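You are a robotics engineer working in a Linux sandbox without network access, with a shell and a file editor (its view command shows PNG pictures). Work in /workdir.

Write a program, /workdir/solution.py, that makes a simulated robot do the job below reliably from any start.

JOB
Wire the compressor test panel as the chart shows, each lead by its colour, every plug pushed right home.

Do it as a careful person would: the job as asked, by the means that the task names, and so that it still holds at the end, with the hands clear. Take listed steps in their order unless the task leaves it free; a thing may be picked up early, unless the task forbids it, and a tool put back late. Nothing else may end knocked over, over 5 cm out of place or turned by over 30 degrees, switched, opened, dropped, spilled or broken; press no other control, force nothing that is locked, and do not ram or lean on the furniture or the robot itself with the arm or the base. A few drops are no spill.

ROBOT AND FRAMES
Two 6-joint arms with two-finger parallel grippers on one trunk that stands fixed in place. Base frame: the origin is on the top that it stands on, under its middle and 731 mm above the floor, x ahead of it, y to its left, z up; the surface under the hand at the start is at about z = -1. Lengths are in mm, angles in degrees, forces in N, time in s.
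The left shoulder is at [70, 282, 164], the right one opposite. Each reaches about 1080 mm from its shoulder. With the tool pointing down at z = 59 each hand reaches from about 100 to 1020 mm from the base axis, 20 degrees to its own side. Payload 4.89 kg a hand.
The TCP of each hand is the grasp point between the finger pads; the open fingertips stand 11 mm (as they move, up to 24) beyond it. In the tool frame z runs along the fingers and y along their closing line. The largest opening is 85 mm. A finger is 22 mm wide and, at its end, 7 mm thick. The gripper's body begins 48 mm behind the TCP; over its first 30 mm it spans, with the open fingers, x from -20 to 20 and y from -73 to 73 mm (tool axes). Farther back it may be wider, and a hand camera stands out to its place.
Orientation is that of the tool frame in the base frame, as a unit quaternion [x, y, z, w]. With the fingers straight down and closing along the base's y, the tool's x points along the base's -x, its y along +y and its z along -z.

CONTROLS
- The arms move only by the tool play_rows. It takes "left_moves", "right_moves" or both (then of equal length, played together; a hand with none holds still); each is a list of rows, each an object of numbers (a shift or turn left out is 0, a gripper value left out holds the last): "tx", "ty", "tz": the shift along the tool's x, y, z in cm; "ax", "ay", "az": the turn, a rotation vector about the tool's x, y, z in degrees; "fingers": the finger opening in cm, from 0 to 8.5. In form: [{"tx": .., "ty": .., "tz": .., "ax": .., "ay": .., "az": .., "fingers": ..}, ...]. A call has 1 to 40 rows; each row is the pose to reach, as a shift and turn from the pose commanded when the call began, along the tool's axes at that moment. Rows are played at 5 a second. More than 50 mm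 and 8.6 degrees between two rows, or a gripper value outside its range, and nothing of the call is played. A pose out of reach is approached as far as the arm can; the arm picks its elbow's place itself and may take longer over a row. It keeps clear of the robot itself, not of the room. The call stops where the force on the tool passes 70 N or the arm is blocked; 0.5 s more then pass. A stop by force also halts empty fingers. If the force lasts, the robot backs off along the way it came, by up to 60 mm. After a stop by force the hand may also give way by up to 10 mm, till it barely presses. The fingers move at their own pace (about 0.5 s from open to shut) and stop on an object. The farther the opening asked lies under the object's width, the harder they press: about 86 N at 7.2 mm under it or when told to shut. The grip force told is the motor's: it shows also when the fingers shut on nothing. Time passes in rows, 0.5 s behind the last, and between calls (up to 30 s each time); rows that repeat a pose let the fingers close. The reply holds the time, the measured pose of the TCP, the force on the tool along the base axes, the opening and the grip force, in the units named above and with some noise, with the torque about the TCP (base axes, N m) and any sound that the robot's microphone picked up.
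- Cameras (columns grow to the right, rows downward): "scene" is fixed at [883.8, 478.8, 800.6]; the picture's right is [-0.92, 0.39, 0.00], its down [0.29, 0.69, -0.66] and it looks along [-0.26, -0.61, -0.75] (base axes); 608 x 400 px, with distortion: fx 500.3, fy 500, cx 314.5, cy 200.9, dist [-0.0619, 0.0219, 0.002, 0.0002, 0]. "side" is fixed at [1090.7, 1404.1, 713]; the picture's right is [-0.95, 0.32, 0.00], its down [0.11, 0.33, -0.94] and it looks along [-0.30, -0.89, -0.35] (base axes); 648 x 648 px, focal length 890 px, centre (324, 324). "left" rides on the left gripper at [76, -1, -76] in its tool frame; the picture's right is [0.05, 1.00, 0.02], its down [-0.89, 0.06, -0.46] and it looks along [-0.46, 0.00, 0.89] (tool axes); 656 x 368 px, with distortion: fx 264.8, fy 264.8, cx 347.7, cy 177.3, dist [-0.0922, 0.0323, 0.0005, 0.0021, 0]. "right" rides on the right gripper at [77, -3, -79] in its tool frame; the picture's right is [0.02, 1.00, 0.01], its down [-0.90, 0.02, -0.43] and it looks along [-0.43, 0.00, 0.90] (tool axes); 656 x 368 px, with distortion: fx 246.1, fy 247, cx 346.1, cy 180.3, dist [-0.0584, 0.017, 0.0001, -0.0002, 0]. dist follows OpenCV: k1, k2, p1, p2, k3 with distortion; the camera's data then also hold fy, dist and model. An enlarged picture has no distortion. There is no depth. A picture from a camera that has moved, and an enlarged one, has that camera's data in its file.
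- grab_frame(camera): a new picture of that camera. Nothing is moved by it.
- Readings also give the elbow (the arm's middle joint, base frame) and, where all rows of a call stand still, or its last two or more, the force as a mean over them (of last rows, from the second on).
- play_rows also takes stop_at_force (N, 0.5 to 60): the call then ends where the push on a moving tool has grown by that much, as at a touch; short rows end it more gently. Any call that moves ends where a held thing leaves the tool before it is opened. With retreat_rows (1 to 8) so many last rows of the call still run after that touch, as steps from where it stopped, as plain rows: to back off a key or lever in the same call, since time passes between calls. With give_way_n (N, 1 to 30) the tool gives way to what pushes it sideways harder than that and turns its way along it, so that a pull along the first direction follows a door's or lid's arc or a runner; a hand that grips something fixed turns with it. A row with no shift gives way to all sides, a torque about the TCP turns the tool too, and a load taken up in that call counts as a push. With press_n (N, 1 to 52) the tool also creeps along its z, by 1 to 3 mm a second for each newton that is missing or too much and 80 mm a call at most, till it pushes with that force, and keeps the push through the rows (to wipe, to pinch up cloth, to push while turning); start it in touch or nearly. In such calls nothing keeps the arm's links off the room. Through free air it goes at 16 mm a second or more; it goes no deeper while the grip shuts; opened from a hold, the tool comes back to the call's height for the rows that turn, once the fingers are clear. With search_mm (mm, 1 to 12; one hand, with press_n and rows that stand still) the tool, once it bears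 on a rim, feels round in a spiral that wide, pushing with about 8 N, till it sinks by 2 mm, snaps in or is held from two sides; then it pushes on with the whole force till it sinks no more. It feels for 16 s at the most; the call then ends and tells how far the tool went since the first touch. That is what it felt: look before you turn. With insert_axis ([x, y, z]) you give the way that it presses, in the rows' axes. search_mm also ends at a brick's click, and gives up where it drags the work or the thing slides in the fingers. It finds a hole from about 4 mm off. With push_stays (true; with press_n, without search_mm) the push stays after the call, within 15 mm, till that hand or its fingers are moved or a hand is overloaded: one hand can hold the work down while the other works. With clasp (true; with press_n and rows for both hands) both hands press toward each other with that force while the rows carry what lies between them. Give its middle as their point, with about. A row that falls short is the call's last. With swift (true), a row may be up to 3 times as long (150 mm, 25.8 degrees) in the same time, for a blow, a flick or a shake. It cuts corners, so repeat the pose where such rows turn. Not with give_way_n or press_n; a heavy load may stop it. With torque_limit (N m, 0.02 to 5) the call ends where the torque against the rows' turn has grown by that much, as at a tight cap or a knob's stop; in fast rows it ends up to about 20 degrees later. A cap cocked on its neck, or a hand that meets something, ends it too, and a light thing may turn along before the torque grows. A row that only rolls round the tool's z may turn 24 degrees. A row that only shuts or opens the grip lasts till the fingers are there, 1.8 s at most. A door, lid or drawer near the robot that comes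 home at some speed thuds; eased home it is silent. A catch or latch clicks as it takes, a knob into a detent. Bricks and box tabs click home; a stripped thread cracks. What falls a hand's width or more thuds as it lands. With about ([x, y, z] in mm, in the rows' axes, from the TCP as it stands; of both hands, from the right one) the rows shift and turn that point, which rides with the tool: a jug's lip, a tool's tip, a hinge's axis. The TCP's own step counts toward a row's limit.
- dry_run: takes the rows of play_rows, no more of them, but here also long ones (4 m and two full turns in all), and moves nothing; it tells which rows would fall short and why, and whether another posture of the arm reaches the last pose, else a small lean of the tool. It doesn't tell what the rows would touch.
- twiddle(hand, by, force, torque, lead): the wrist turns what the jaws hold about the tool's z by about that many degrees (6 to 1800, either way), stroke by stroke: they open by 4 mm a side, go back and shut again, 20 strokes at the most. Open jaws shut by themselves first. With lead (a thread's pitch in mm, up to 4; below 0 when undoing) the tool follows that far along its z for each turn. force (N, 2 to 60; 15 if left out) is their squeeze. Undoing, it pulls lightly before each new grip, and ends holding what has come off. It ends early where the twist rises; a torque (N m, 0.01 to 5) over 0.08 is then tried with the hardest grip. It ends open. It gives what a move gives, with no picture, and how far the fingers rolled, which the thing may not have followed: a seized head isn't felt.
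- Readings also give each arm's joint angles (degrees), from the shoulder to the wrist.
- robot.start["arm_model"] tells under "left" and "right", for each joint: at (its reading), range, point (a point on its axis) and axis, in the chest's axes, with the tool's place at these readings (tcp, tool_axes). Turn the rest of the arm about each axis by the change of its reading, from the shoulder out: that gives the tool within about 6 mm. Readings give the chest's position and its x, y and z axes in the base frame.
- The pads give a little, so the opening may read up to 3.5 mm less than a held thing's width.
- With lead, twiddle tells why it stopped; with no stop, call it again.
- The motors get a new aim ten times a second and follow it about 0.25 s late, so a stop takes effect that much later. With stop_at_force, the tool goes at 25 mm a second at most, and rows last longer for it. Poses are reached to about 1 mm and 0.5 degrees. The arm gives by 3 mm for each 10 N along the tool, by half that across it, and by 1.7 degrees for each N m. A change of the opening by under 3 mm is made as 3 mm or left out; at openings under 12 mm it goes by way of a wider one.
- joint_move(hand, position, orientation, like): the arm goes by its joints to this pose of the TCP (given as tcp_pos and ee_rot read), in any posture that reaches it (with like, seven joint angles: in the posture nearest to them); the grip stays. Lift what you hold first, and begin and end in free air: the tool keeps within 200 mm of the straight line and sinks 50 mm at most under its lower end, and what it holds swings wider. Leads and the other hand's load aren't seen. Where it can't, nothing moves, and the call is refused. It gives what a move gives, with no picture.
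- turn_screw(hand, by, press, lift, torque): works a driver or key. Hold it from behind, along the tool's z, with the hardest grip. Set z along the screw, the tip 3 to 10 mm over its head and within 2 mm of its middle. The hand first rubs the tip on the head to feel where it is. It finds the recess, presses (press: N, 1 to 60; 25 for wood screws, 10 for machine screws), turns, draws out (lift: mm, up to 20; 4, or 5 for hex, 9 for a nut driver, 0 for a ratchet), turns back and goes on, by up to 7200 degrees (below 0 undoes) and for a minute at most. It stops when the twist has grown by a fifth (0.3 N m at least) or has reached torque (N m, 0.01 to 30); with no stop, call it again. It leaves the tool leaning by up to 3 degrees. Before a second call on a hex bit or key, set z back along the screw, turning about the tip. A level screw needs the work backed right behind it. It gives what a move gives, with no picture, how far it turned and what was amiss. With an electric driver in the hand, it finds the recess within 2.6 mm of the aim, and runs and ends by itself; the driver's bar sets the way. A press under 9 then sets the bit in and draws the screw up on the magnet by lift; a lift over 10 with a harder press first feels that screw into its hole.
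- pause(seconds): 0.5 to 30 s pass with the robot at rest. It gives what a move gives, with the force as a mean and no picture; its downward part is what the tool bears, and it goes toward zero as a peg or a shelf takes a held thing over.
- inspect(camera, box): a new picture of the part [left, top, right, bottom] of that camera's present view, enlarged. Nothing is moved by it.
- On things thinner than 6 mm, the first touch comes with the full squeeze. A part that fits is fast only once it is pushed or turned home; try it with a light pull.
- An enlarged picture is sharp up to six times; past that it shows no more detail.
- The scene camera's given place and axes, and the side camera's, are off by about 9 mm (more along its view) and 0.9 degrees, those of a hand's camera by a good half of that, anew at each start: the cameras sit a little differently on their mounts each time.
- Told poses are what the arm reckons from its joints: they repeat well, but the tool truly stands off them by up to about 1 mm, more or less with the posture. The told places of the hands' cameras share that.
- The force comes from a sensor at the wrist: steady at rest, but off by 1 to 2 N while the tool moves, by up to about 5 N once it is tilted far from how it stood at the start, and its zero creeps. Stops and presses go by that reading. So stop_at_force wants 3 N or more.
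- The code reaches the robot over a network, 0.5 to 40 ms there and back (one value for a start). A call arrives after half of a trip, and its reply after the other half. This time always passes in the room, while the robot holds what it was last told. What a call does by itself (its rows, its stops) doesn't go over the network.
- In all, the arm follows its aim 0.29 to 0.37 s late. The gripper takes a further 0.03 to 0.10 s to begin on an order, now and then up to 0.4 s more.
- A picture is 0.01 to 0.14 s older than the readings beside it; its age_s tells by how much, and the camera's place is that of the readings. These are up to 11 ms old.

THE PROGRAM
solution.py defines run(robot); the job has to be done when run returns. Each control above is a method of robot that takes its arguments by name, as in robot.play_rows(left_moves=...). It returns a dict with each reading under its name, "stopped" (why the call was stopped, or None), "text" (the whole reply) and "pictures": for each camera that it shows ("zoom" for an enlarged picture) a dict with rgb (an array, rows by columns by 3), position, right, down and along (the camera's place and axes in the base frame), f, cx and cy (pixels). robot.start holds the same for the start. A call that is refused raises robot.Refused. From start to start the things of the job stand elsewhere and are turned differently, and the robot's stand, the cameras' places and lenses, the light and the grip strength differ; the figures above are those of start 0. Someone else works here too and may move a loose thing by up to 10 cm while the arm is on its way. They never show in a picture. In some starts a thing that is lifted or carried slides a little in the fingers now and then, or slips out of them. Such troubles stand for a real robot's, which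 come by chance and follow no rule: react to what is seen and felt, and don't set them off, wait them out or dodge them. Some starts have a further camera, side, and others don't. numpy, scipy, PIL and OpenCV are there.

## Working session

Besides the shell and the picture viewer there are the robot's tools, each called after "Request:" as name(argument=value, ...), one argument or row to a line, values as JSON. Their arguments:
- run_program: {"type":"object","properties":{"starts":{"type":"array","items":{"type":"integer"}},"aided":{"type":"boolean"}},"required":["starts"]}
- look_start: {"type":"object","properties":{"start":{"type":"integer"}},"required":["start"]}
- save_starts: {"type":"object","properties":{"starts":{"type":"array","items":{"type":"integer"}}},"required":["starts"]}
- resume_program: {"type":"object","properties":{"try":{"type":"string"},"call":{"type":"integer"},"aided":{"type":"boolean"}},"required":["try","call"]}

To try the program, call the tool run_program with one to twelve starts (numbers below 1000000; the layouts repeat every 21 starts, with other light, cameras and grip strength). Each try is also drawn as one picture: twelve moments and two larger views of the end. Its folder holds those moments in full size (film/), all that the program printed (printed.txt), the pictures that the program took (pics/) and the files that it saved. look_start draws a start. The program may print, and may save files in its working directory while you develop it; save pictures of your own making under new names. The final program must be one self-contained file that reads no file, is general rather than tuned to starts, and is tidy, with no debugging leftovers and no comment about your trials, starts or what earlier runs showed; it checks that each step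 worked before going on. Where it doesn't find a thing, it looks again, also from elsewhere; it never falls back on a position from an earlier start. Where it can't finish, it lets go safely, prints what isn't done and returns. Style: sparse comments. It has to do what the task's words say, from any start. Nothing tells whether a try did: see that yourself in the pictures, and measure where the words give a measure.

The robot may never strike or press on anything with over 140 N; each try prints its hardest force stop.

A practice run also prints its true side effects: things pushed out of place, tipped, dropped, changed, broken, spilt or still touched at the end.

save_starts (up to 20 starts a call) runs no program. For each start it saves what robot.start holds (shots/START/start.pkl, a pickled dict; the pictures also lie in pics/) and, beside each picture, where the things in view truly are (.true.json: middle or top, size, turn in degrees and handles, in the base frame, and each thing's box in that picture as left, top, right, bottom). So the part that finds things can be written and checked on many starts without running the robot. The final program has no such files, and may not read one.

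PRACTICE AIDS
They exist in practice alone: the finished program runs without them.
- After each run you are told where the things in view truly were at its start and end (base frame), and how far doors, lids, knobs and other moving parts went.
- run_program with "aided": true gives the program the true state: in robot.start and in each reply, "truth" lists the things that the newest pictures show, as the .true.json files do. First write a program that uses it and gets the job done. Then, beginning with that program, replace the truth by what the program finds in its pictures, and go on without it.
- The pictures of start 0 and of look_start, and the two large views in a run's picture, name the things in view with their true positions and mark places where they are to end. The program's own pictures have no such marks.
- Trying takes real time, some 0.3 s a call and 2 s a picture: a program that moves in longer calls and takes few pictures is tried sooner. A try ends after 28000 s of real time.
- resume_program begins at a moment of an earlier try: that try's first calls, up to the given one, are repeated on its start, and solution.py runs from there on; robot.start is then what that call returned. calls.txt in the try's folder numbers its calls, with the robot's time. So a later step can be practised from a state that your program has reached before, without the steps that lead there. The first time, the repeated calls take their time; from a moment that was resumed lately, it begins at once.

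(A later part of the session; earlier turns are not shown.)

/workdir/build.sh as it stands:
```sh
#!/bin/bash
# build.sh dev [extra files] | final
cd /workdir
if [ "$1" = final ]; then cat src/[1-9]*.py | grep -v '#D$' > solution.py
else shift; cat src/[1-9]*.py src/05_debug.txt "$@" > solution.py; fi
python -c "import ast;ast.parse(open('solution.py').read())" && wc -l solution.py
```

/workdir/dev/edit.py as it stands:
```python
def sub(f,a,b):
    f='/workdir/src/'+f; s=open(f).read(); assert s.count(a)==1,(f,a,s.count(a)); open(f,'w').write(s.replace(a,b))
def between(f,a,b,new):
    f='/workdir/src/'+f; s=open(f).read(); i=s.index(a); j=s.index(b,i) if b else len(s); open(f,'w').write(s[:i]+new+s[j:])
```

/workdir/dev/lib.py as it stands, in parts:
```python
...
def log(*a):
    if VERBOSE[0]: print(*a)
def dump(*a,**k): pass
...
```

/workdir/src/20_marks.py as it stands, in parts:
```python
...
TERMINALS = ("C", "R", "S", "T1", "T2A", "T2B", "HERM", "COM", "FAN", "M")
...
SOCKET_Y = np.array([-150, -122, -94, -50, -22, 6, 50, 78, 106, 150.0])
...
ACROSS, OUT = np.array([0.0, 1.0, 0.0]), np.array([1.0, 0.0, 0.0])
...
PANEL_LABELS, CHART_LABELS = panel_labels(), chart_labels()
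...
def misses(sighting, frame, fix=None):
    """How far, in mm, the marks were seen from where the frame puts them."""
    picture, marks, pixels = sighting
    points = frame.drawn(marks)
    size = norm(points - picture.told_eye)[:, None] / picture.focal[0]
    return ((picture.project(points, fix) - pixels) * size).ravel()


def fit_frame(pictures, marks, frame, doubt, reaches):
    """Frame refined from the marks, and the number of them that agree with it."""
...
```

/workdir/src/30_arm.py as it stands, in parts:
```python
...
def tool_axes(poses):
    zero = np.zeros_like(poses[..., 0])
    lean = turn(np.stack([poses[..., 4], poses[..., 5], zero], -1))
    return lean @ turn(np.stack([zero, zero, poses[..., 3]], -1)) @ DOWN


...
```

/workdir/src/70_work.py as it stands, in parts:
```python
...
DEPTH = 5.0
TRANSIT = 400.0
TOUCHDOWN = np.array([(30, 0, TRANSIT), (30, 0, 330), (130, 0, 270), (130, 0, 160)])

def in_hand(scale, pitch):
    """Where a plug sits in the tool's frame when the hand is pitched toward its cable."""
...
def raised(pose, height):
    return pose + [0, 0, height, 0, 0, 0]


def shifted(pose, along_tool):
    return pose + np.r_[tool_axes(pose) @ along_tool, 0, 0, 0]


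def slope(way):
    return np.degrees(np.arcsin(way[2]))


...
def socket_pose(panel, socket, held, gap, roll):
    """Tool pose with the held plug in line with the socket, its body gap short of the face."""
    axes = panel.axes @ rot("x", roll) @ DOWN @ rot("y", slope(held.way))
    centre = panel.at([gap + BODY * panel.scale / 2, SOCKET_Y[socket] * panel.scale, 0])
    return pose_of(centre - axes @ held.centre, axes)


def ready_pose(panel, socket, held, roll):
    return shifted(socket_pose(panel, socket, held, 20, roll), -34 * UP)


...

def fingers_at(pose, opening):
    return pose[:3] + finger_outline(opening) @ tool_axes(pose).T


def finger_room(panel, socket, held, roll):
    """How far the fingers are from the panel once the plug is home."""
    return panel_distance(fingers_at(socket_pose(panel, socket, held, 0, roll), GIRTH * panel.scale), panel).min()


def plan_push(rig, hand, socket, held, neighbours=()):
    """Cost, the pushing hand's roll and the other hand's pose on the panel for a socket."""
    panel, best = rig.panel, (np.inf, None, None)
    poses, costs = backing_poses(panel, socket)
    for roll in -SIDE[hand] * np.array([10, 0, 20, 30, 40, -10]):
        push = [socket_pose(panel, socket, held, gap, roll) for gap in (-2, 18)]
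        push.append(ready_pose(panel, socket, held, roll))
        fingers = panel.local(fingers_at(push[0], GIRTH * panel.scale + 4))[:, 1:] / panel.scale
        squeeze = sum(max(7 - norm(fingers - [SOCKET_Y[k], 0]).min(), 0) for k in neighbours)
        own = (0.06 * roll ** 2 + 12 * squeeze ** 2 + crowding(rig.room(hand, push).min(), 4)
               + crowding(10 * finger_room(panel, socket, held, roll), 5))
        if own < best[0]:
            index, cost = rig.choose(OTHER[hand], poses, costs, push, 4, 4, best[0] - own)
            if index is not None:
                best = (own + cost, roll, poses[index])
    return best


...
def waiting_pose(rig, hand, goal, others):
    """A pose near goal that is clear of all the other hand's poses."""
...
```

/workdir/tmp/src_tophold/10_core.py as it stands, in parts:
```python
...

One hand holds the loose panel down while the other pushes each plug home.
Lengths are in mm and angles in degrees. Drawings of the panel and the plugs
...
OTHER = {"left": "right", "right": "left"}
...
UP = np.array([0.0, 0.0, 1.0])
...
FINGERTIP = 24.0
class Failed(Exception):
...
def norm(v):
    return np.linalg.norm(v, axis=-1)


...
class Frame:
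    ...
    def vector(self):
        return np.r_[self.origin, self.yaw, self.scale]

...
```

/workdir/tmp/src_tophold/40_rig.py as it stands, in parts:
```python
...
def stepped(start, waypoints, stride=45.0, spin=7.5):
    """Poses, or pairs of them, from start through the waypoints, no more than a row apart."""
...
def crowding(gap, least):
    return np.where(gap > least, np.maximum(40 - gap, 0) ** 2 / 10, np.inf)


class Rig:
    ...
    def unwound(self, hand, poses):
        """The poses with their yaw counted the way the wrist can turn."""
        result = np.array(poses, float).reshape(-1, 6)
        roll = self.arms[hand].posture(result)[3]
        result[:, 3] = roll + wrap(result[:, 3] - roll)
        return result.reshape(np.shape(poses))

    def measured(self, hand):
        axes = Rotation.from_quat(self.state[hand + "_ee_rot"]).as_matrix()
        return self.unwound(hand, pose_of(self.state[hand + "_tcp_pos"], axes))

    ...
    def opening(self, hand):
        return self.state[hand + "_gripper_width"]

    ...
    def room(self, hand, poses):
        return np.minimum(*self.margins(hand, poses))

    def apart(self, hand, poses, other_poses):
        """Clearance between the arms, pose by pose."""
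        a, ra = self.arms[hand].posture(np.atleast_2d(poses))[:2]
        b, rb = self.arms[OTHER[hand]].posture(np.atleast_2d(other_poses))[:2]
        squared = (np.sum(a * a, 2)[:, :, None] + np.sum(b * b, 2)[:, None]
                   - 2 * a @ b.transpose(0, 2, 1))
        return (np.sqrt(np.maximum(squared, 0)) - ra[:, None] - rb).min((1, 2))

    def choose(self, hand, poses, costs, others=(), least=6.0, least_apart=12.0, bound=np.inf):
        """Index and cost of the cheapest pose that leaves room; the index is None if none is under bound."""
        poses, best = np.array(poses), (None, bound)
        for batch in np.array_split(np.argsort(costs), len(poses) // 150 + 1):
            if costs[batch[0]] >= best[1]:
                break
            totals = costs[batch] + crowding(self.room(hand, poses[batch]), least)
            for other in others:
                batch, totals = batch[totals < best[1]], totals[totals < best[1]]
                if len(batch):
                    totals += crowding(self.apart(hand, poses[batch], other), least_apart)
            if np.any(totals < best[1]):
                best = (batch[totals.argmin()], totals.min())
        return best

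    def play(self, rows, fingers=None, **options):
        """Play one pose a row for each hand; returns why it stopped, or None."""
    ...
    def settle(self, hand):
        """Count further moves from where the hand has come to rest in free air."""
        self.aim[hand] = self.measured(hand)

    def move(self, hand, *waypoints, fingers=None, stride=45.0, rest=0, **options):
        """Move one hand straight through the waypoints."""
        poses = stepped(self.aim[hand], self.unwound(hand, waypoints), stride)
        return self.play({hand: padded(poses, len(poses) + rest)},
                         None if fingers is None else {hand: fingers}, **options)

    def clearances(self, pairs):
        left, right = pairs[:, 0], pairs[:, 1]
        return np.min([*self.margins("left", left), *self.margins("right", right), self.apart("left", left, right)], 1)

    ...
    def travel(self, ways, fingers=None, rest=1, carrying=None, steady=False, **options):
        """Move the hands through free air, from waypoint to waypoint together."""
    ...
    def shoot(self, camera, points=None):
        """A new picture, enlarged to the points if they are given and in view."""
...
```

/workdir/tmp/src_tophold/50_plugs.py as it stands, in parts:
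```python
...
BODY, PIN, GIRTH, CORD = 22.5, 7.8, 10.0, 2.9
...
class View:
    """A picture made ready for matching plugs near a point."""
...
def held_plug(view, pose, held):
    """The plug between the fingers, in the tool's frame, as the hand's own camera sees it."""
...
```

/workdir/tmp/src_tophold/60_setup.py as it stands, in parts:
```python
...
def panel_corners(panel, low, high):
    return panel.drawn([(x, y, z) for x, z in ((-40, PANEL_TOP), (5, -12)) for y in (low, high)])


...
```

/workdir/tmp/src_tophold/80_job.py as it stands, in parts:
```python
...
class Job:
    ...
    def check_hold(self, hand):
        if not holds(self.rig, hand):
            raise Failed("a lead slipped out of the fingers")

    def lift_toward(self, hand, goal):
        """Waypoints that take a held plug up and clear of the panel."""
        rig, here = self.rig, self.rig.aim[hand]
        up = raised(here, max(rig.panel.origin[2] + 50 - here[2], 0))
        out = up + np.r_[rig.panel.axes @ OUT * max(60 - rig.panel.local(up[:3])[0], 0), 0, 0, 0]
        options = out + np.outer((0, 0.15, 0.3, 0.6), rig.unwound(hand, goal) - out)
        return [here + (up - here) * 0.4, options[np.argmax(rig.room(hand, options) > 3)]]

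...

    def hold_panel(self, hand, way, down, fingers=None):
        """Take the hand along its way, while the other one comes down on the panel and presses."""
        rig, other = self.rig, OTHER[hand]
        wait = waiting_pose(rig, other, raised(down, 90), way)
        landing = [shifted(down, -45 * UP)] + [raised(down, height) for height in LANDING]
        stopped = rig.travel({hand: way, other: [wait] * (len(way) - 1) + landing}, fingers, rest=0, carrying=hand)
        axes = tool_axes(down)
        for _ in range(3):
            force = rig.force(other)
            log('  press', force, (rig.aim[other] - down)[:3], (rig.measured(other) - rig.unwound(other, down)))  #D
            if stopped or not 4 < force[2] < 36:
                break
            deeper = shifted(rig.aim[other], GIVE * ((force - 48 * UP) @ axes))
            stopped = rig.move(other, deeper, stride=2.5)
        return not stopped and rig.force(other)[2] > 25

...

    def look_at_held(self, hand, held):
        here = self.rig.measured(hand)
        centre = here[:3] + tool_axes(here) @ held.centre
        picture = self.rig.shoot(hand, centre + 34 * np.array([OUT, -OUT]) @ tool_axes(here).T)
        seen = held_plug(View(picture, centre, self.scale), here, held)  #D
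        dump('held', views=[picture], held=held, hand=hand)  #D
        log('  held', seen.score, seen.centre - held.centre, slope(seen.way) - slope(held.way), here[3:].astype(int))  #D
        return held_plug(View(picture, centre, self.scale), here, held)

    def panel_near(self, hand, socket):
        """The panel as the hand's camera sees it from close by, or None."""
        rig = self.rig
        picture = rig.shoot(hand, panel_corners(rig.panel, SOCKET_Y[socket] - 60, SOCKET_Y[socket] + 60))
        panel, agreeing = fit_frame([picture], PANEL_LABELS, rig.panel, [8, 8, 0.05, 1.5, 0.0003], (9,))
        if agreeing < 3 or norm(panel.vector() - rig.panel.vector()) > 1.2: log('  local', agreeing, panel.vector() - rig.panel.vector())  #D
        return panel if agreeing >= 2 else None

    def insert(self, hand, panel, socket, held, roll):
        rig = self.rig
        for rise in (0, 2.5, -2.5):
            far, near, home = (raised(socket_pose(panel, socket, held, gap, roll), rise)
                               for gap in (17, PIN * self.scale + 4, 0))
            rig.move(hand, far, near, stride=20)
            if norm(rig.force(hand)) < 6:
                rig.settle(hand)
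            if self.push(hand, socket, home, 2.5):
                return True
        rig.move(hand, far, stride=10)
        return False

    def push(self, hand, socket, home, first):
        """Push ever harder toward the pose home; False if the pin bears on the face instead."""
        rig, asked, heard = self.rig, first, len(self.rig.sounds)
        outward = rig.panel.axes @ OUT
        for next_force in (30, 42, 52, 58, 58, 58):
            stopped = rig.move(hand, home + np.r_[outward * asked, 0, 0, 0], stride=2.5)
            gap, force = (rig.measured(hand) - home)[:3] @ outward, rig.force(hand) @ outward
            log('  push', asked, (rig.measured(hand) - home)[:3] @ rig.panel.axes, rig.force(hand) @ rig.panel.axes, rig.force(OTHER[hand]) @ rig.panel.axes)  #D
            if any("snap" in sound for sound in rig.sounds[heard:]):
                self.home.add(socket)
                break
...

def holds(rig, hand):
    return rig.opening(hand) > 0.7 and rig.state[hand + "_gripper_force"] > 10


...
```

```bash
cd /workdir && grep -h -E "push|heard" runs/021_start0/log.txt | cut -c1-170 | head -50; grep -n "BLOCK\|PANEL_TOP\|PANEL_FOOT" src/20_marks.py; cat dev/t_back.py; cat dev/edit.py; cat dev/fake.py dev/t_flow.py
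```

```text
154.9 263   push 2.5 [ 5.66  0.1  -0.46] [11.73  2.09 -3.8 ] [-9.13  5.38 37.3 ]
156.0 265   push -2.07 [ 3.35  0.02 -0.06] [19.88  1.06 -6.4 ] [-9.24  5.29 37.5 ]
157.3 268   :: heard: snap
157.3 268   push -7.6 [-0.35  0.01 -0.06] [24.05  2.25 -7.4 ] [-9.24  5.29 37.1 ]
191.4 327   push 2.5 [ 5.37 -0.23  0.06] [12.27  2.86 -4.5 ] [-6.5   7.75 42.  ]
192.6 330   push -1.93 [ 3.26 -0.32  0.56] [19.05  2.41 -6.2 ] [-6.62  7.46 41.8 ]
193.9 334   :: heard: snap
193.9 334   push -7.67 [ 0.07 -0.15  0.66] [25.46  2.47 -6.1 ] [-7.02  7.38 42.  ]
241.6 427   push 2.5 [ 5.62 -0.31  0.21] [10.95  2.75 -4.  ] [-7.5   9.99 39.3 ]
242.7 430   push -2.26 [ 3.92 -0.12  0.61] [19.76  2.6  -4.3 ] [-7.32  9.58 39.2 ]
244.0 434   push -7.82 [ 0.1  -0.43  0.81] [26.02  3.79 -6.4 ] [-7.69 10.2  39.8 ]
245.3 438   :: heard: snap
245.3 438   push -14.32 [-4.02 -0.82  0.51] [34.76  4.25 -9.  ] [-11.14   9.38  40.1 ]
280.4 509   push 2.5 [ 5.47 -0.06  0.26] [10.98 -0.76  0.6 ] [-8.97 -3.83 37.8 ]
281.5 513   push -2.26 [ 2.87 -0.15  0.56] [16.16 -1.18  0.1 ] [-9.26 -3.62 37.7 ]
282.8 516   :: heard: snap
282.8 516   push -8.71 [-0.23  0.08  0.36] [28.7 -3.  -2.9] [-9.46 -3.61 37.9 ]
331.2 625   push 2.5 [ 5.39 -0.11 -0.09] [ 9.95  0.98 -3.1 ] [-6.35  6.07 43.6 ]
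332.5 629   push -2.51 [ 3.18 -0.32  0.21] [18.96  0.9  -3.7 ] [-6.43  6.48 43.5 ]
333.8 633   :: heard: snap
333.8 633   push -8.27 [-0.82 -0.15  0.21] [25.87  1.11 -4.9 ] [-6.44  6.28 43.4 ]
371.9 707   push 2.5 [5.35 0.14 0.39] [11.74 -1.69 -3.1 ] [-10.29  -4.27  36.2 ]
373.0 710   push -2.07 [3.66 0.31 0.59] [19.29 -3.11 -5.1 ] [-10.38  -4.17  36.4 ]
374.3 713   :: heard: snap
374.3 713   push -7.74 [-0.85  0.1   0.69] [23.25 -3.98 -6.2 ] [-10.28  -4.07  36.1 ]
420.9 813   push 2.5 [5.21 0.08 0.4 ] [10.47 -1.04  0.5 ] [-11.48  -6.32  36.9 ]
422.0 816   push -2.38 [3.51 0.05 0.9 ] [19.14 -1.8  -1.7 ] [-11.66  -6.02  36.8 ]
423.3 820   push -8.1 [0.92 0.26 0.7 ] [28.23 -2.18 -3.9 ] [-11.77  -6.11  36.8 ]
424.6 824   :: heard: snap
424.6 824   push -14.04 [-1.99  0.18  0.9 ] [39.72 -2.67 -6.3 ] [-11.86  -5.91  37.  ]
457.6 882   push 2.5 [ 5.85 -0.13 -0.24] [11.78  3.9  -2.4 ] [-9.77  5.72 40.7 ]
458.8 885   push -2.06 [ 3.45 -0.03  0.06] [20.2   1.94 -3.6 ] [-9.87  5.52 40.8 ]
460.1 888   :: heard: snap
460.1 888   push -7.51 [-0.66 -0.16  0.16] [24.39  4.07 -6.2 ] [-9.97  5.53 40.7 ]
507.4 961   push 2.5 [ 5.64 -0.13  0.5 ] [11.26 -1.28  0.3 ] [-7.19 -4.3  42.9 ]
508.5 963   push -2.19 [ 3.54 -0.04  0.6 ] [18.95 -1.5  -2.3 ] [-6.99 -4.31 42.9 ]
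509.8 966   :: heard: snap
509.8 966   push -7.95 [-0.76  0.14  0.4 ] [27.64 -1.97 -3.1 ] [-7.4  -4.49 43.1 ]
543.4 1022   push 2.5 [5.42 0.13 0.99] [10.21 -0.03  0.5 ] [-6.92 -5.01 41.1 ]
544.5 1025   push -2.45 [1.91 0.08 0.89] [14.29 -0.6   0.4 ] [-7.21 -4.9  41.4 ]
545.8 1028   :: heard: snap
545.8 1028   push -9.38 [-0.89  0.1   0.99] [29.38 -1.03 -2.7 ] [-7.02 -5.01 41.4 ]
8:BLOCKS = ("COMPRESSOR", "CONTACTOR", "CAPACITOR", "FAN")
10:BLOCK_Y = np.array([-122, -22, 78, 150.0])
11:BLOCK_HALF, BLOCK_DEPTH = (43, 43, 43, 15), (42, 42, 62, 42)
12:PANEL_TOP, PANEL_FOOT = 25.8, -34.0
89:    names = zip(BLOCKS, BLOCK_Y - 0.2, itertools.repeat(-24.1),
95:    return [Mark(lettering(text) * (1 if y < -80 else -1), (x, y, PANEL_TOP), OUT, w, h)
102:    names = zip(BLOCKS, BLOCK_Y * CHART_PITCH, itertools.repeat(62.2),
from fake import *
for k in [int(a) for a in sys.argv[1].split(',')]:
    r=rig_for(k); P=r.panel; held=in_hand(P.scale,0); t=time.time(); out=[]
    for h in HANDS:
        c=[plan_push(r,h,sk,held) for sk in range(10)]
        out+=[h[0],*['%4.0f'%x[0] for x in c]]
        if len(sys.argv)>2:
            for sk,x in enumerate(c):
                if x[1] is not None: print(h,TERMINALS[sk],x[1],P.local(x[2][:3]).round(),pose_of(x[2][:3],P.axes.T@tool_axes(x[2]))[3:].round(),r.room(OTHER[h],x[2]),r.apart(h,socket_pose(P,sk,held,0,x[1]),x[2]))
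    print('%2d'%k,*out,int(time.time()-t),flush=True)
def sub(f,a,b):
    f='/workdir/src/'+f; s=open(f).read(); assert s.count(a)==1,(f,a,s.count(a)); open(f,'w').write(s.replace(a,b))
def between(f,a,b,new):
    f='/workdir/src/'+f; s=open(f).read(); i=s.index(a); j=s.index(b,i) if b else len(s); open(f,'w').write(s[:i]+new+s[j:])
from lib import *
L=pickle.load(open('/workdir/tmp/layouts.pkl','rb'))
class Fake:
    class Refused(Exception): pass
    def __init__(s,i):
        s.start=pickle.load(open(f'/workdir/shots/{i}/start.pkl','rb')); s.st=dict(s.start); s.t=0
    def play_rows(s,**k):
        st=dict(s.st)
        for h in HANDS:
            if h+'_moves' in k:
                r=k[h+'_moves'][-1]; R=Rotation.from_quat(st[h+'_ee_rot']).as_matrix(); n=len(k[h+'_moves'])
                st[h+'_tcp_pos']=st[h+'_tcp_pos']+R@[r['tx'],r['ty'],r['tz']]*10
                st[h+'_ee_rot']=Rotation.from_matrix(R@turn([r['ax'],r['ay'],r['az']])).as_quat()
        s.t+=n*.2+.7; s.st=st; return st
L2=pickle.load(open('/workdir/tmp/layouts2.pkl','rb'))
def rig_for(i):
    r=Rig(Fake(i)); r.panel,r.chart=Frame.of(L2[i][0]),Frame.of(L2[i][1]); return r
# kinematic rehearsal of the whole job with made-up plugs (no pictures)
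from fake import *
import lib
W=['black','red','yellow','black','red','blue','yellow','blue','white','white']
class F2(Fake):
    def play_rows(s,**k):
        st=Fake.play_rows(s,**k); st['text']=''; st['stopped']=None
        for h in HANDS:
            for r in k.get(h+'_moves',[]):
                if 'fingers' in r: st[h+'_gripper_width']=max(r['fingers']*10,s.girth*(st[h+'_tcp_pos'][2]<60)); st[h+'_gripper_force']=80*(r['fingers']==0)
        return st
lib.occupied=lambda v,p:np.zeros(p.shape[:2]); lib.View=lambda *a:None
lib.close_plug=lambda v,P,p:p; lib.trace_cable=lambda v,p,s:[Plug(p.colour,p.at(-a),p.way) for a in (26,35,44,53,62)]
Rig.shoot=lambda *a:None
def look(s,h,held): held.score=1; return held
Job.look_at_held=look; Job.panel_near=lambda s,h,k:s.rig.panel
def push(s,h,k,*a): s.home.add(k); return True
Job.push=push
hp=Job.hold_panel; Job.hold_panel=lambda *a:hp(*a) or True
cg=Job.choose_grasp
def cg2(s,*a): s.g=cg(s,*a); return s.g
Job.choose_grasp=cg2
pl=Rig.play
def play(s,rows,*a,**k):
    n=max(len(v) for v in rows.values()); c=s.clearances(np.stack([padded(rows.get(h,[s.aim[h]]),n) for h in HANDS],1))
    if c.min()<0: s.out.append('!%s%s'%([f.name for f in traceback.extract_stack()][2:-1],c.astype(int)))
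    return pl(s,rows,*a,**k)
import traceback
Rig.play=play
seed=int(sys.argv[2]) if len(sys.argv)>2 else 0
for k in [int(a) for a in sys.argv[1].split(',')]:
    g=np.random.default_rng(k+100*seed); f=F2(k); r=Rig(f); r.panel,r.chart=Frame.of(L2[k][0]),Frame.of(L2[k][1]); P=r.panel; f.girth=10*P.scale; t=time.time()
    job=Job(r,W); out=r.out=[]
    def mk(c,x,y,yaw): p=laid(P,x,y,yaw); p.colour,p.score=c,.9; return p
    job.loose=[mk(c,g.uniform(35,110),y*P.scale/1.18+d+g.uniform(-8,8),g.uniform(-40,40)) for c,y in dict(red=-185,blue=-105,white=0,black=93,yellow=177).items() for d in (-20,20)]
    for n in range(20):
        if not job.loose: break
        try:
            ys=[0]+[job.across(p.centre) for p in job.loose]
            take_posts(r,OVERHEAD,{h:np.clip(max(SIDE[h]*y for y in ys)-290,0,150) for h in HANDS})
            if n==0: del out[:]
            job.fetch(job.next_moves()); m=job.g.move
            job.loose=[p for p in job.loose if p.colour!=m.colour]
            done=m.socket in job.home
            if m.landing is not None: job.loose.append(mk(m.colour,g.uniform(80,110),m.landing+g.uniform(-25,25),g.uniform(-35,35)+(0.25*(job.planner.ys[m.socket]-m.landing) if done else 0)))
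            if not done: job.loose.append(mk(m.colour,80,m.place,0))
            out.append('%s/%s%s'%(m.colour[:3],m.hand[0],TERMINALS[m.socket] if done else '>%d'%m.place))
        except Failed as e:
            out.append('[%s %s]'%(e,[x.name for x in traceback.extract_tb(e.__traceback__)][1:-1])); let_go(r)
    print(k,'cpu %d sim %d'%(time.time()-t,f.t),*out,flush=True)
```

```bash
cd /workdir/dev && cat > /tmp/e1.py <<'EOF'
from edit import *
sub('10_core.py','One hand holds the loose panel down while the other pushes each plug home.','One hand backs the loose panel from behind while the other pushes each plug home.')
sub('70_work.py','''def shifted(pose, along_tool):''','''def outward(panel, poses, by):
    return poses + np.r_[panel.axes @ OUT * by, 0, 0, 0]


def shifted(pose, along_tool):''')
sub('70_work.py','TRANSIT = 400.0\n','STANDOFF = 5.0\nTRANSIT = 400.0\n')
sub('70_work.py','''            index, cost = rig.choose(OTHER[hand], poses, costs, push, 4, 4, best[0] - own)''',
'''            index, cost = rig.choose(OTHER[hand], outward(panel, poses, -STANDOFF), costs,
                                     outward(panel, push, -STANDOFF), 3, 4, best[0] - own)''')
sub('70_work.py','''the other hand's pose on the panel for a socket''','''the other hand's pose behind the panel for a socket''')
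between('80_job.py','    def hold_panel(','    def look_at_held(','''    def back_panel(self, hand, way, back, fingers=0):
        """Take the hand along its way, while the other one comes down behind the panel and touches it."""
        rig, other = self.rig, OTHER[hand]
        behind = outward(rig.panel, back, -STANDOFF)
        wait = waiting_pose(rig, other, raised(behind, 110), way)
        landing = [raised(behind, 45), raised(behind, 20), behind, outward(rig.panel, back, -2), back]
        stopped = rig.travel({hand: way, other: [wait] * (len(way) - 1) + landing}, {hand: fingers, other: 0},
                             carrying=hand)
        log('  back', (rig.measured(other) - back)[:3] @ rig.panel.axes, rig.force(other) @ rig.panel.axes, back[3:].astype(int))  #D
        return not stopped and norm((rig.measured(other) - back)[:3]) < 5

    def wire(self, hand, held, socket):
        """Carry the plug to its socket and push it in; False if it is still in the fingers."""
        rig, other = self.rig, OTHER[hand]
        for attempt in range(3):
            _, roll, back = plan_push(rig, hand, socket, held, self.home & {socket - 1, socket + 1})
            if back is None:
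                break
            ready = ready_pose(rig.panel, socket, held, roll)
            backed = self.back_panel(hand, ([] if attempt else self.lift_toward(hand, ready)) + [ready], back)
            self.check_hold(hand)
            seen, panel = self.look_at_held(hand, held), self.panel_near(hand, socket)
            held = seen if seen.score > 0.45 else held
            pose = socket_pose(rig.panel, socket, held, 0, roll)
            sits_well = held.centre[0] < 17 and held.centre[2] < FINGERTIP
            has_room = min(finger_room(rig.panel, socket, held, roll) - 0.3, rig.room(hand, pose)[0],
                           rig.apart(hand, pose, back)[0]) > 0
            if not (sits_well and has_room): log('  cannot', finger_room(rig.panel, socket, held, roll), held.centre, rig.room(hand, pose)[0], rig.apart(hand, pose, back)[0])  #D
            if backed and panel and held is seen and sits_well and has_room:
                if self.insert(hand, panel, socket, held, roll):
                    self.release(hand, back)
                    return True
                sits_well = False
            behind = outward(rig.panel, back, -STANDOFF)
            rig.travel({hand: [ready], other: [behind, raised(behind, 45)]}, rest=0)
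            if not sits_well:
                break
        return False

''')
between('80_job.py','    def look_at_held(','def holds(','''    def look_at_held(self, hand, held):
        here = self.rig.measured(hand)
        centre = here[:3] + tool_axes(here) @ held.centre
        picture = self.rig.shoot(hand, centre + 34 * np.array([OUT, -OUT]) @ tool_axes(here).T)
        seen = held_plug(View(picture, centre, self.scale), here, held)
        dump('held', views=[picture], held=held, hand=hand)  #D
        log('  held', seen.score, seen.centre - held.centre, slope(seen.way) - slope(held.way), here[3:].astype(int))  #D
        return seen

    def panel_near(self, hand, socket):
        """The panel as the hand's camera sees it from close by, or None."""
        rig = self.rig
        picture = rig.shoot(hand, panel_corners(rig.panel, SOCKET_Y[socket] - 60, SOCKET_Y[socket] + 60))
        panel, agreeing = fit_frame([picture], PANEL_LABELS, rig.panel, [8, 8, 0.05, 1.5, 0.0003], (9,))
        if agreeing < 3 or norm(panel.vector() - rig.panel.vector()) > 1.2: log('  local', agreeing, panel.vector() - rig.panel.vector())  #D
        return panel if agreeing >= 2 else None

    def insert(self, hand, panel, socket, held, roll):
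        rig, other = self.rig, OTHER[hand]
        back = rig.aim[other]
        for rise in (0, 2.5, -2.5):
            far, near, home = (raised(socket_pose(panel, socket, held, gap, roll), rise)
                               for gap in (17, PIN * self.scale + 4, 0))
            rig.move(hand, far, near, stride=20)
            if norm(rig.force(hand)) < 6:
                rig.settle(hand)
            if self.push(hand, socket, home, 2.5):
                return True
            rig.slide({hand: near, other: back}, 4)
        rig.move(hand, far, stride=10)
        return False

    def push(self, hand, socket, home, first):
        """Squeeze plug and panel between the hands ever harder; False if the pin bears on the face instead."""
        rig, other, heard = self.rig, OTHER[hand], len(self.rig.sounds)
        out, back, rest = rig.panel.axes @ OUT, rig.aim[other], rig.measured(other)
        squeeze = 0
        for next_force in (30, 40, 50, 56, 56, 56):
            stopped = rig.slide({hand: outward(rig.panel, home, first - squeeze),
                                 other: outward(rig.panel, back, 1 + 0.6 * squeeze)}, 2.5)
            gap, force = (rig.measured(hand) - home + rest - rig.measured(other))[:3] @ out, rig.force(hand) @ out
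            log('  push', squeeze, gap, (rig.measured(hand) - home)[:3] @ rig.panel.axes, rig.force(hand) @ rig.panel.axes, rig.force(other) @ rig.panel.axes)  #D
            if any("snap" in sound for sound in rig.sounds[heard:]):
                self.home.add(socket)
                break
            if gap > PIN * self.scale - 3.5 and force > 18:
                return False
            if stopped or force > 52 or gap < -6:
                break
            squeeze += np.clip(0.25 * (next_force - force), 0.5, 6)
        return True

    def release(self, hand, back):
        rig, other = self.rig, OTHER[hand]
        here, behind = rig.measured(hand), outward(rig.panel, back, -STANDOFF)
        eased = {hand: [(rig.aim[hand] + here) / 2] + [here] * 4,
                 other: [(rig.aim[other] + rig.measured(other)) / 2, rig.measured(other), rig.unwound(other, behind)]}
        rig.play(eased, {hand: np.array([0, 0, 0, 1, 1]) * (GIRTH * self.scale + 5)})
        away = shifted(here, [-3, 0, -35])
        ends = np.array([shifted(here, [-8 - x, 0, -z]) for z in (80, 55) for x in (0, 25, 50)] + [away])
        rig.travel({hand: [away, ends[np.argmax(np.minimum(rig.room(hand, ends), 8))]],
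                    other: [raised(behind, 35), raised(behind, 60)]}, rest=0)

    def push_again(self, socket, gap):
        """Take a plug that is only partly in its socket and push it home."""
        rig = self.rig
        log('AGAIN', TERMINALS[socket], gap)  #D
        self.misses[socket] += 0.3
        plans = [(*plan_push(rig, hand, socket, held, self.home & {socket - 1, socket + 1}), hand, held)
                 for hand in HANDS for held in (in_hand(self.scale, 0), in_hand(self.scale, 16))]
        _, roll, back, hand, held = min(plans, key=lambda plan: plan[0])
        if back is None:
            raise Failed(f"terminal {TERMINALS[socket]} is out of reach")
        pose = socket_pose(rig.panel, socket, held, gap, roll)
        way = [shifted(pose, -80 * UP), shifted(pose, -30 * UP)]
        if not self.back_panel(hand, way, back, GIRTH * self.scale + 6):
            raise Failed("the panel could not be backed")
        rig.settle(hand)
        if not rig.move(hand, pose, stride=5, stop_at_force=8):
            rig.move(hand, pose, fingers=0, rest=1)
            if rig.opening(hand) > 0.8 * GIRTH * self.scale:
                self.push(hand, socket, socket_pose(rig.panel, socket, held, 0, roll), gap - 4)
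        self.release(hand, back)


''')
sub('40_rig.py','''    def clearances(self, pairs):''','''    def slide(self, goals, stride):
        """Move both hands straight to their goals, in step."""
        start, goal = np.array([(self.aim[hand], self.unwound(hand, goals[hand])) for hand in HANDS]).swapaxes(0, 1)
        return self.play(dict(zip(HANDS, stepped(start, [goal], stride).swapaxes(0, 1))))

    def clearances(self, pairs):''')
EOF
cp /tmp/e1.py e1.py && python e1.py && rm e1.py && sed -i 's/hp=Job.hold_panel; Job.hold_panel=lambda \*a:hp(\*a) or True//' t_flow.py && cd .. && ./build.sh dev && cd dev && (timeout 550 python t_flow.py 0,5,8,12,13 > /tmp/f1.txt 2>&1 & timeout 550 python t_flow.py 14,15,18,9,4 > /tmp/f2.txt 2>&1; wait; cat /tmp/f1.txt /tmp/f2.txt)
```

```text
1956 solution.py
0 cpu 21 sim 600 bla/l>460 yel/l>340 [a lead slipped out of the fingers ['fetch', 'wire']] [a lead slipped out of the fingers ['fetch', 'wire']] [a lead slipped out of the fingers ['fetch', 'wire']] blu/r>-280 red/l>200 [a lead slipped out of the fingers ['fetch', 'wire']] red/r>-200 red/l>200 red/r>-200 red/l>200 [a lead slipped out of the fingers ['fetch', 'wire']] red/r>-200 red/l>200 red/r>-200 [a lead slipped out of the fingers ['fetch', 'wire']] [the fingers did not get hold of the red lead ['fetch']] [the fingers did not get hold of the red lead ['fetch']] [a lead slipped out of the fingers ['fetch', 'wire']]
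5 cpu 27 sim 564 bla/l>290 yel/l>-280 [a lead slipped out of the fingers ['fetch', 'wire']] [a lead slipped out of the fingers ['fetch', 'wire']] [no free way for the arms ['fetch', 'wire', 'back_panel', 'travel']] blu/l>210 blu/l>-70 blu/l>210 blu/l>-70 red/l>220 red/l>-170 red/l>220 red/l>-170 blu/l>210 [the fingers did not get hold of the blue lead ['fetch']] [the fingers did not get hold of the red lead ['fetch']] [the fingers did not get hold of the red lead ['fetch']] [the fingers did not get hold of the blue lead ['fetch']] [the fingers did not get hold of the white lead ['fetch']] [the fingers did not get hold of the red lead ['fetch']]
8 cpu 22 sim 602 whi/l>-310 blu/l>250 [a lead slipped out of the fingers ['fetch', 'wire']] [a lead slipped out of the fingers ['fetch', 'wire']] [a lead slipped out of the fingers ['fetch', 'wire']] bla/l>-110 bla/l>100 bla/l>-110 [a lead slipped out of the fingers ['fetch', 'wire']] bla/l>100 bla/l>-110 [a lead slipped out of the fingers ['fetch', 'wire']] bla/l>100 [the fingers did not get hold of the black lead ['fetch']] [a lead slipped out of the fingers ['fetch', 'wire']] yel/l>-320 [the fingers did not get hold of the black lead ['fetch']] [a lead slipped out of the fingers ['fetch', 'wire']] [the fingers did not get hold of the black lead ['fetch']] [a lead slipped out of the fingers ['fetch', 'wire']]
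12 cpu 24 sim 618 whi/l>460 blu/l>360 [a lead slipped out of the fingers ['fetch', 'wire']] [a lead slipped out of the fingers ['fetch', 'wire']] [a lead slipped out of the fingers ['fetch', 'wire']] bla/l>260 [a lead slipped out of the fingers ['fetch', 'wire']] [a lead slipped out of the fingers ['fetch', 'wire']] [a lead slipped out of the fingers ['fetch', 'wire']] [a lead slipped out of the fingers ['fetch', 'wire']] [a lead slipped out of the fingers ['fetch', 'wire']] [a lead slipped out of the fingers ['fetch', 'wire']] red/l>-60 [a lead slipped out of the fingers ['fetch', 'wire']] [a lead slipped out of the fingers ['fetch', 'wire']] [the fingers did not get hold of the yellow lead ['fetch']] [a lead slipped out of the fingers ['fetch', 'wire']] [a lead slipped out of the fingers ['fetch', 'wire']] [the fingers did not get hold of the yellow lead ['fetch']] [a lead slipped out of the fingers ['fetch', 'wire']]
13 cpu 33 sim 693 whi/l>460 blu/l>350 [a lead slipped out of the fingers ['fetch', 'wire']] [a lead slipped out of the fingers ['fetch', 'wire']] [a lead slipped out of the fingers ['fetch', 'wire']] bla/l>260 [a lead slipped out of the fingers ['fetch', 'wire']] [a lead slipped out of the fingers ['fetch', 'wire']] [a lead slipped out of the fingers ['fetch', 'wire']] [a lead slipped out of the fingers ['fetch', 'wire']] [a lead slipped out of the fingers ['fetch', 'wire']] [a lead slipped out of the fingers ['fetch', 'wire']] [a lead slipped out of the fingers ['fetch', 'wire']] [a lead slipped out of the fingers ['fetch', 'wire']] [a lead slipped out of the fingers ['fetch', 'wire']] [a lead slipped out of the fingers ['fetch', 'wire']] [a lead slipped out of the fingers ['fetch', 'wire']] [a lead slipped out of the fingers ['fetch', 'wire']] [a lead slipped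 out of the fingers ['fetch', 'wire']] [a lead slipped out of the fingers ['fetch', 'wire']]
14 cpu 21 sim 599 bla/r>-290 yel/l>280 [a lead slipped out of the fingers ['fetch', 'wire']] [a lead slipped out of the fingers ['fetch', 'wire']] [a lead slipped out of the fingers ['fetch', 'wire']] blu/l>150 blu/l>-120 blu/l>150 blu/l>-120 red/l>160 red/l>-210 red/l>160 red/l>-210 blu/l>150 blu/l>-100 red/l>160 [the fingers did not get hold of the red lead ['fetch']] [the fingers did not get hold of the red lead ['fetch']] blu/l>110 [a lead slipped out of the fingers ['fetch', 'wire']]
15 cpu 19 sim 621 whi/l>460 blu/l>360 [a lead slipped out of the fingers ['fetch', 'wire']] [a lead slipped out of the fingers ['fetch', 'wire']] [a lead slipped out of the fingers ['fetch', 'wire']] bla/l>-70 bla/l>110 bla/l>-70 [a lead slipped out of the fingers ['fetch', 'wire']] bla/l>110 bla/l>-70 [a lead slipped out of the fingers ['fetch', 'wire']] bla/l>110 bla/l>-70 yel/l>80 [a lead slipped out of the fingers ['fetch', 'wire']] yel/l>230 bla/l>140 yel/l>290 bla/l>220
18 cpu 29 sim 663 whi/l>-290 blu/r>260 [a lead slipped out of the fingers ['fetch', 'wire']] [a lead slipped out of the fingers ['fetch', 'wire']] [a lead slipped out of the fingers ['fetch', 'wire']] bla/l>-220 [a lead slipped out of the fingers ['fetch', 'wire']] [a lead slipped out of the fingers ['fetch', 'wire']] [a lead slipped out of the fingers ['fetch', 'wire']] [a lead slipped out of the fingers ['fetch', 'wire']] [a lead slipped out of the fingers ['fetch', 'wire']] [a lead slipped out of the fingers ['fetch', 'wire']] [a lead slipped out of the fingers ['fetch', 'wire']] [a lead slipped out of the fingers ['fetch', 'wire']] [a lead slipped out of the fingers ['fetch', 'wire']] [a lead slipped out of the fingers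 ['fetch', 'wire']] [a lead slipped out of the fingers ['fetch', 'wire']] [no place to wait for the left hand ['fetch', 'hoist', 'approach']] [a lead slipped out of the fingers ['fetch', 'wire']] [a lead slipped out of the fingers ['fetch', 'wire']]
9 cpu 22 sim 626 whi/l>290 blu/l>460 [a lead slipped out of the fingers ['fetch', 'wire']] [a lead slipped out of the fingers ['fetch', 'wire']] [a lead slipped out of the fingers ['fetch', 'wire']] bla/l>-120 bla/l>110 bla/l>-120 [a lead slipped out of the fingers ['fetch', 'wire']] bla/l>110 bla/l>-120 [a lead slipped out of the fingers ['fetch', 'wire']] bla/l>110 bla/l>-120 bla/l>110 [a lead slipped out of the fingers ['fetch', 'wire']] yel/l>280 bla/l>190 [a lead slipped out of the fingers ['fetch', 'wire']] [a lead slipped out of the fingers ['fetch', 'wire']]
4 cpu 22 sim 642 whi/l>280 blu/l>460 [a lead slipped out of the fingers ['fetch', 'wire']] [a lead slipped out of the fingers ['fetch', 'wire']] [a lead slipped out of the fingers ['fetch', 'wire']] bla/l>-120 bla/l>100 bla/l>-120 [a lead slipped out of the fingers ['fetch', 'wire']] bla/l>100 bla/l>-120 [a lead slipped out of the fingers ['fetch', 'wire']] bla/l>100 bla/l>-120 yel/l>40 [a lead slipped out of the fingers ['fetch', 'wire']] yel/l>210 yel/l>40 yel/l>210 bla/l>100
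```

```bash
cd /workdir/dev && cat > e1.py <<'EOF'
from edit import *
sub('80_job.py','def back_panel(self, hand, way, back, fingers=0):','def back_panel(self, hand, way, back, fingers=None):')
sub('80_job.py','''{hand: fingers, other: 0},
                             carrying=hand)''','''
                             {other: 0, **(fingers or {})}, carrying=hand)''')
sub('80_job.py','landing}, \n','landing},\n')
sub('80_job.py','back, GIRTH * self.scale + 6):','back, {hand: GIRTH * self.scale + 6}):')
EOF
python e1.py && rm e1.py && cd .. && ./build.sh dev && cd dev && (timeout 570 python t_flow.py 0,5,8,12,13,1,2,3,6,7 > /tmp/f1.txt 2>&1 & timeout 570 python t_flow.py 14,15,18,9,4,10,11,16,17,19 > /tmp/f2.txt 2>&1; wait; cat /tmp/f1.txt /tmp/f2.txt | cut -c1-700)
```

```text
1956 solution.py
0 cpu 14 sim 337 bla/l>460 yel/l>340 whi/rM whi/rFAN blu/lCOM blu/lT2B yel/lHERM yel/lS red/lT2A red/rR bla/lT1 bla/lC
5 cpu 16 sim 357 bla/l>290 yel/l>-280 whi/rFAN whi/rM blu/rCOM blu/rT2B yel/lHERM yel/rS red/rT2A red/lR bla/rT1 bla/rC
8 cpu 16 sim 356 whi/l>-310 blu/l>250 red/rT2A red/rR bla/rC bla/rT1 yel/rS yel/lHERM blu/lT2B blu/rCOM whi/lFAN whi/rM
12 cpu 14 sim 336 whi/l>460 blu/l>360 red/lR red/lT2A bla/lC bla/lT1 yel/lS yel/lHERM blu/lT2B blu/lCOM whi/lFAN whi/lM
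13 cpu 13 sim 345 whi/l>460 blu/l>350 red/lT2A red/lR !['wire', 'release', 'travel'][ 12 500  31 500   0] bla/lC bla/lT1 yel/lS yel/lHERM blu/lT2B blu/lCOM whi/lFAN whi/rM
1 cpu 12 sim 336 whi/l>310 blu/r>-290 red/rR red/rT2A bla/lC bla/rT1 yel/rS yel/lHERM blu/rT2B !['wire', 'back_panel', 'travel'][ -3 500  87 500  50] !['wire', 'release', 'travel'][ -3 500 125 500  48] blu/rCOM whi/rFAN whi/rM
2 cpu 13 sim 334 bla/l>460 yel/l>370 whi/rM whi/rFAN blu/rCOM blu/lT2B yel/lHERM yel/lS red/lT2A red/lR bla/lT1 bla/lC
3 cpu 12 sim 336 bla/l>460 yel/r>-290 whi/rM whi/rFAN blu/rCOM blu/rT2B yel/rHERM yel/rS red/rT2A red/lR bla/lT1 bla/lC
6 cpu 13 sim 359 whi/l>-310 blu/l>260 red/lR red/rT2A bla/lC bla/rT1 yel/lS yel/rHERM blu/rT2B blu/rCOM whi/lFAN !['wire', 'back_panel', 'travel'][  87 -500   61  500   23] !['wire', 'insert', 'move'][  91 -500   81  500   41] !['wire', 'release'][  87 -500   81  500   41] whi/rM
7 cpu 13 sim 337 whi/l>350 bla/l>460 blu/rCOM blu/lT2B red/rT2A red/lR yel/rHERM yel/lS bla/lT1 bla/lC whi/rFAN whi/rM
14 cpu 13 sim 327 bla/r>-290 yel/l>280 whi/rM whi/rFAN blu/rCOM blu/lT2B yel/lHERM yel/lS red/rT2A red/lR bla/rT1 bla/lC
15 cpu 11 sim 334 whi/l>460 blu/l>360 red/lR red/lT2A bla/lC bla/lT1 yel/lS yel/lHERM blu/lT2B blu/lCOM whi/lFAN whi/lM
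18 cpu 15 sim 380 whi/l>-290 blu/r>260 red/rR red/rT2A bla/rC bla/rT1 yel/rS yel/rHERM blu/rT2B blu/rCOM whi/lFAN whi/rM
9 cpu 11 sim 335 whi/l>290 blu/l>460 red/lR red/lT2A bla/lC bla/lT1 yel/lS yel/lHERM blu/lT2B blu/rCOM whi/rFAN whi/rM
4 cpu 13 sim 330 whi/l>280 blu/l>460 red/lR red/lT2A bla/lC bla/lT1 yel/lS yel/lHERM blu/lT2B blu/lCOM whi/rFAN whi/rM
10 cpu 14 sim 334 whi/l>340 blu/l>460 red/lR red/lT2A bla/rC bla/lT1 yel/lS yel/lHERM blu/lT2B !['wire', 'back_panel', 'travel'][ -4 500  87 500  46] !['wire', 'release', 'travel'][ -6 500 103 500  64] blu/rCOM whi/rFAN whi/rM
11 cpu 14 sim 347 whi/l>360 blu/l>460 red/rT2A red/lR bla/lC bla/rT1 yel/rS yel/rHERM blu/lT2B blu/rCOM whi/rFAN whi/rM
16 cpu 14 sim 334 whi/l>330 blu/l>460 red/lR red/lT2A bla/lC bla/lT1 yel/lS yel/lHERM blu/lT2B blu/rCOM whi/rFAN whi/rM
17 cpu 13 sim 341 whi/r>320 blu/l>460 red/rT2A red/lR bla/lC bla/lT1 yel/lS yel/rHERM blu/lT2B blu/rCOM whi/rFAN whi/rM
19 cpu 14 sim 335 whi/l>330 blu/l>460 red/rT2A red/lR bla/lC bla/rT1 yel/lS yel/rHERM blu/lT2B blu/rCOM whi/rFAN whi/rM
```

```bash
cd /workdir/dev && cat > e1.py <<'EOF'
from edit import *
sub('40_rig.py','''least_apart=12.0, bound=np.inf):
        """Index and cost of the cheapest pose that leaves room; the index is None if none is under bound."""''',
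'''least_apart=12.0, bound=np.inf, rise=0):
        """Index and cost of the cheapest pose with room, also to rise; the index is None if none is under bound."""''')
sub('40_rig.py','''            totals = costs[batch] + crowding(self.room(hand, poses[batch]), least)
''','''            room = np.min([self.room(hand, raised(poses[batch], height)) for height in {0, rise}], 0)
            totals = costs[batch] + crowding(room, least)
''')
sub('70_work.py','''3, 4, best[0] - own)''','''3, 4, best[0] - own, rise=35)''')
sub('70_work.py','''def fingers_at(''','''def way_behind(panel, back):
    """Waypoints from over the panel down to just behind it."""
    return [outward(panel, raised(back, z), x) for x, z in ((8, 55), (-STANDOFF, 35), (-STANDOFF, 15), (-STANDOFF, 0))]


def fingers_at(''')
sub('80_job.py','''        behind = outward(rig.panel, back, -STANDOFF)
        wait = waiting_pose(rig, other, raised(behind, 110), way)
        landing = [raised(behind, 45), raised(behind, 20), behind, outward(rig.panel, back, -2), back]
''','''        landing = way_behind(rig.panel, back) + [outward(rig.panel, back, -2), back]
        wait = waiting_pose(rig, other, raised(landing[0], 55), way)
''')
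sub('80_job.py','''            behind = outward(rig.panel, back, -STANDOFF)
            rig.travel({hand: [ready], other: [behind, raised(behind, 45)]}, rest=0)
''','''            rig.travel({hand: [ready], other: way_behind(rig.panel, back)[::-1]}, rest=0)
''')
between('80_job.py','    def release(','    def push_again(','''    def release(self, hand, back):
        """Ease the squeeze, open the fingers and lift both hands."""
        rig, other = self.rig, OTHER[hand]
        here, there, (over, up, _, behind) = rig.measured(hand), rig.measured(other), way_behind(rig.panel, back)
        rig.play({hand: [(rig.aim[hand] + here) / 2] + [here] * 4,
                  other: [(rig.aim[other] + there) / 2, there, rig.unwound(other, behind)]},
                 {hand: np.array([0, 0, 0, 1, 1]) * (GIRTH * self.scale + 5)})
        away = shifted(here, [-3, 0, -35])
        ends = np.array([shifted(here, [-x, 0, -z]) for z in (80, 55) for x in (8, 30, 55)] + [away])
        room = np.minimum(rig.room(hand, ends), rig.apart(hand, ends, over))
        rig.travel({hand: [away, ends[np.argmax(np.minimum(room, 8))]], other: [up, over]}, rest=0)

''')
EOF
python e1.py && rm e1.py && cd .. && ./build.sh dev && cd dev && (timeout 570 python t_flow.py 1,13,6,5,12 > /tmp/f1.txt 2>&1 & timeout 570 python t_flow.py 10,15,9,4,18 1 > /tmp/f2.txt 2>&1; wait; cat /tmp/f1.txt /tmp/f2.txt | cut -c1-700)
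```

```text
1961 solution.py
1 cpu 14 sim 305 whi/l>310 blu/l>460 red/rR red/rT2A bla/lC bla/rT1 yel/rS yel/lHERM [the blue lead is out of reach ['fetch', 'cg2']] whi/rFAN whi/rM [the blue lead is out of reach ['fetch', 'cg2']] [the blue lead is out of reach ['fetch', 'cg2']] [the blue lead is out of reach ['fetch', 'cg2']] [the blue lead is out of reach ['fetch', 'cg2']] [the blue lead is out of reach ['fetch', 'cg2']] [the blue lead is out of reach ['fetch', 'cg2']] [the blue lead is out of reach ['fetch', 'cg2']] [the blue lead is out of reach ['fetch', 'cg2']] [the blue lead is out of reach ['fetch', 'cg2']]
13 cpu 16 sim 347 whi/l>460 blu/l>350 red/lT2A red/lR !['wire', 'back_panel', 'travel'][  9 500  22 500  -2] bla/lC bla/lT1 yel/lS yel/lHERM blu/lT2B blu/lCOM whi/lFAN whi/rM
6 cpu 15 sim 361 whi/l>-310 blu/l>260 red/lR red/rT2A bla/lC bla/rT1 yel/lS yel/rHERM blu/rT2B blu/rCOM whi/lFAN !['wire', 'back_panel', 'travel'][  87 -500   61  500   31] !['wire', 'insert', 'move'][  91 -500   81  500   41] !['wire', 'release'][  87 -500   81  500   41] whi/rM
5 cpu 17 sim 361 bla/l>290 yel/l>-280 whi/rFAN whi/rM blu/rCOM blu/rT2B yel/lHERM yel/rS red/rT2A red/lR bla/rT1 bla/rC
12 cpu 16 sim 337 whi/l>460 blu/l>360 red/lR red/lT2A bla/lC bla/lT1 yel/lS yel/lHERM blu/lT2B blu/lCOM whi/lFAN whi/lM
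10 cpu 19 sim 339 whi/l>340 blu/l>460 red/lR red/lT2A bla/rC bla/lT1 yel/lS yel/lHERM blu/lT2B blu/rCOM whi/rFAN whi/rM
15 cpu 18 sim 470 whi/l>460 blu/l>350 [no place to lay a plug down ['fetch']] [no place to lay a plug down ['fetch']] red/l>-80 bla/l>280 blu/lT2B blu/lCOM red/lR red/lT2A yel/lHERM yel/lS bla/lT1 bla/lC whi/lFAN whi/lM
9 cpu 13 sim 341 whi/l>290 blu/l>460 red/lR red/lT2A bla/lC bla/lT1 yel/lS yel/lHERM blu/lT2B blu/rCOM whi/rFAN whi/rM
4 cpu 16 sim 335 whi/l>280 blu/l>460 red/lR red/lT2A bla/lC bla/lT1 yel/lS yel/lHERM blu/lT2B blu/lCOM whi/rFAN whi/rM
18 cpu 18 sim 380 whi/l>-290 blu/r>260 red/lR red/rT2A bla/rC bla/rT1 yel/rS yel/rHERM blu/rT2B blu/rCOM whi/lFAN whi/rM
```

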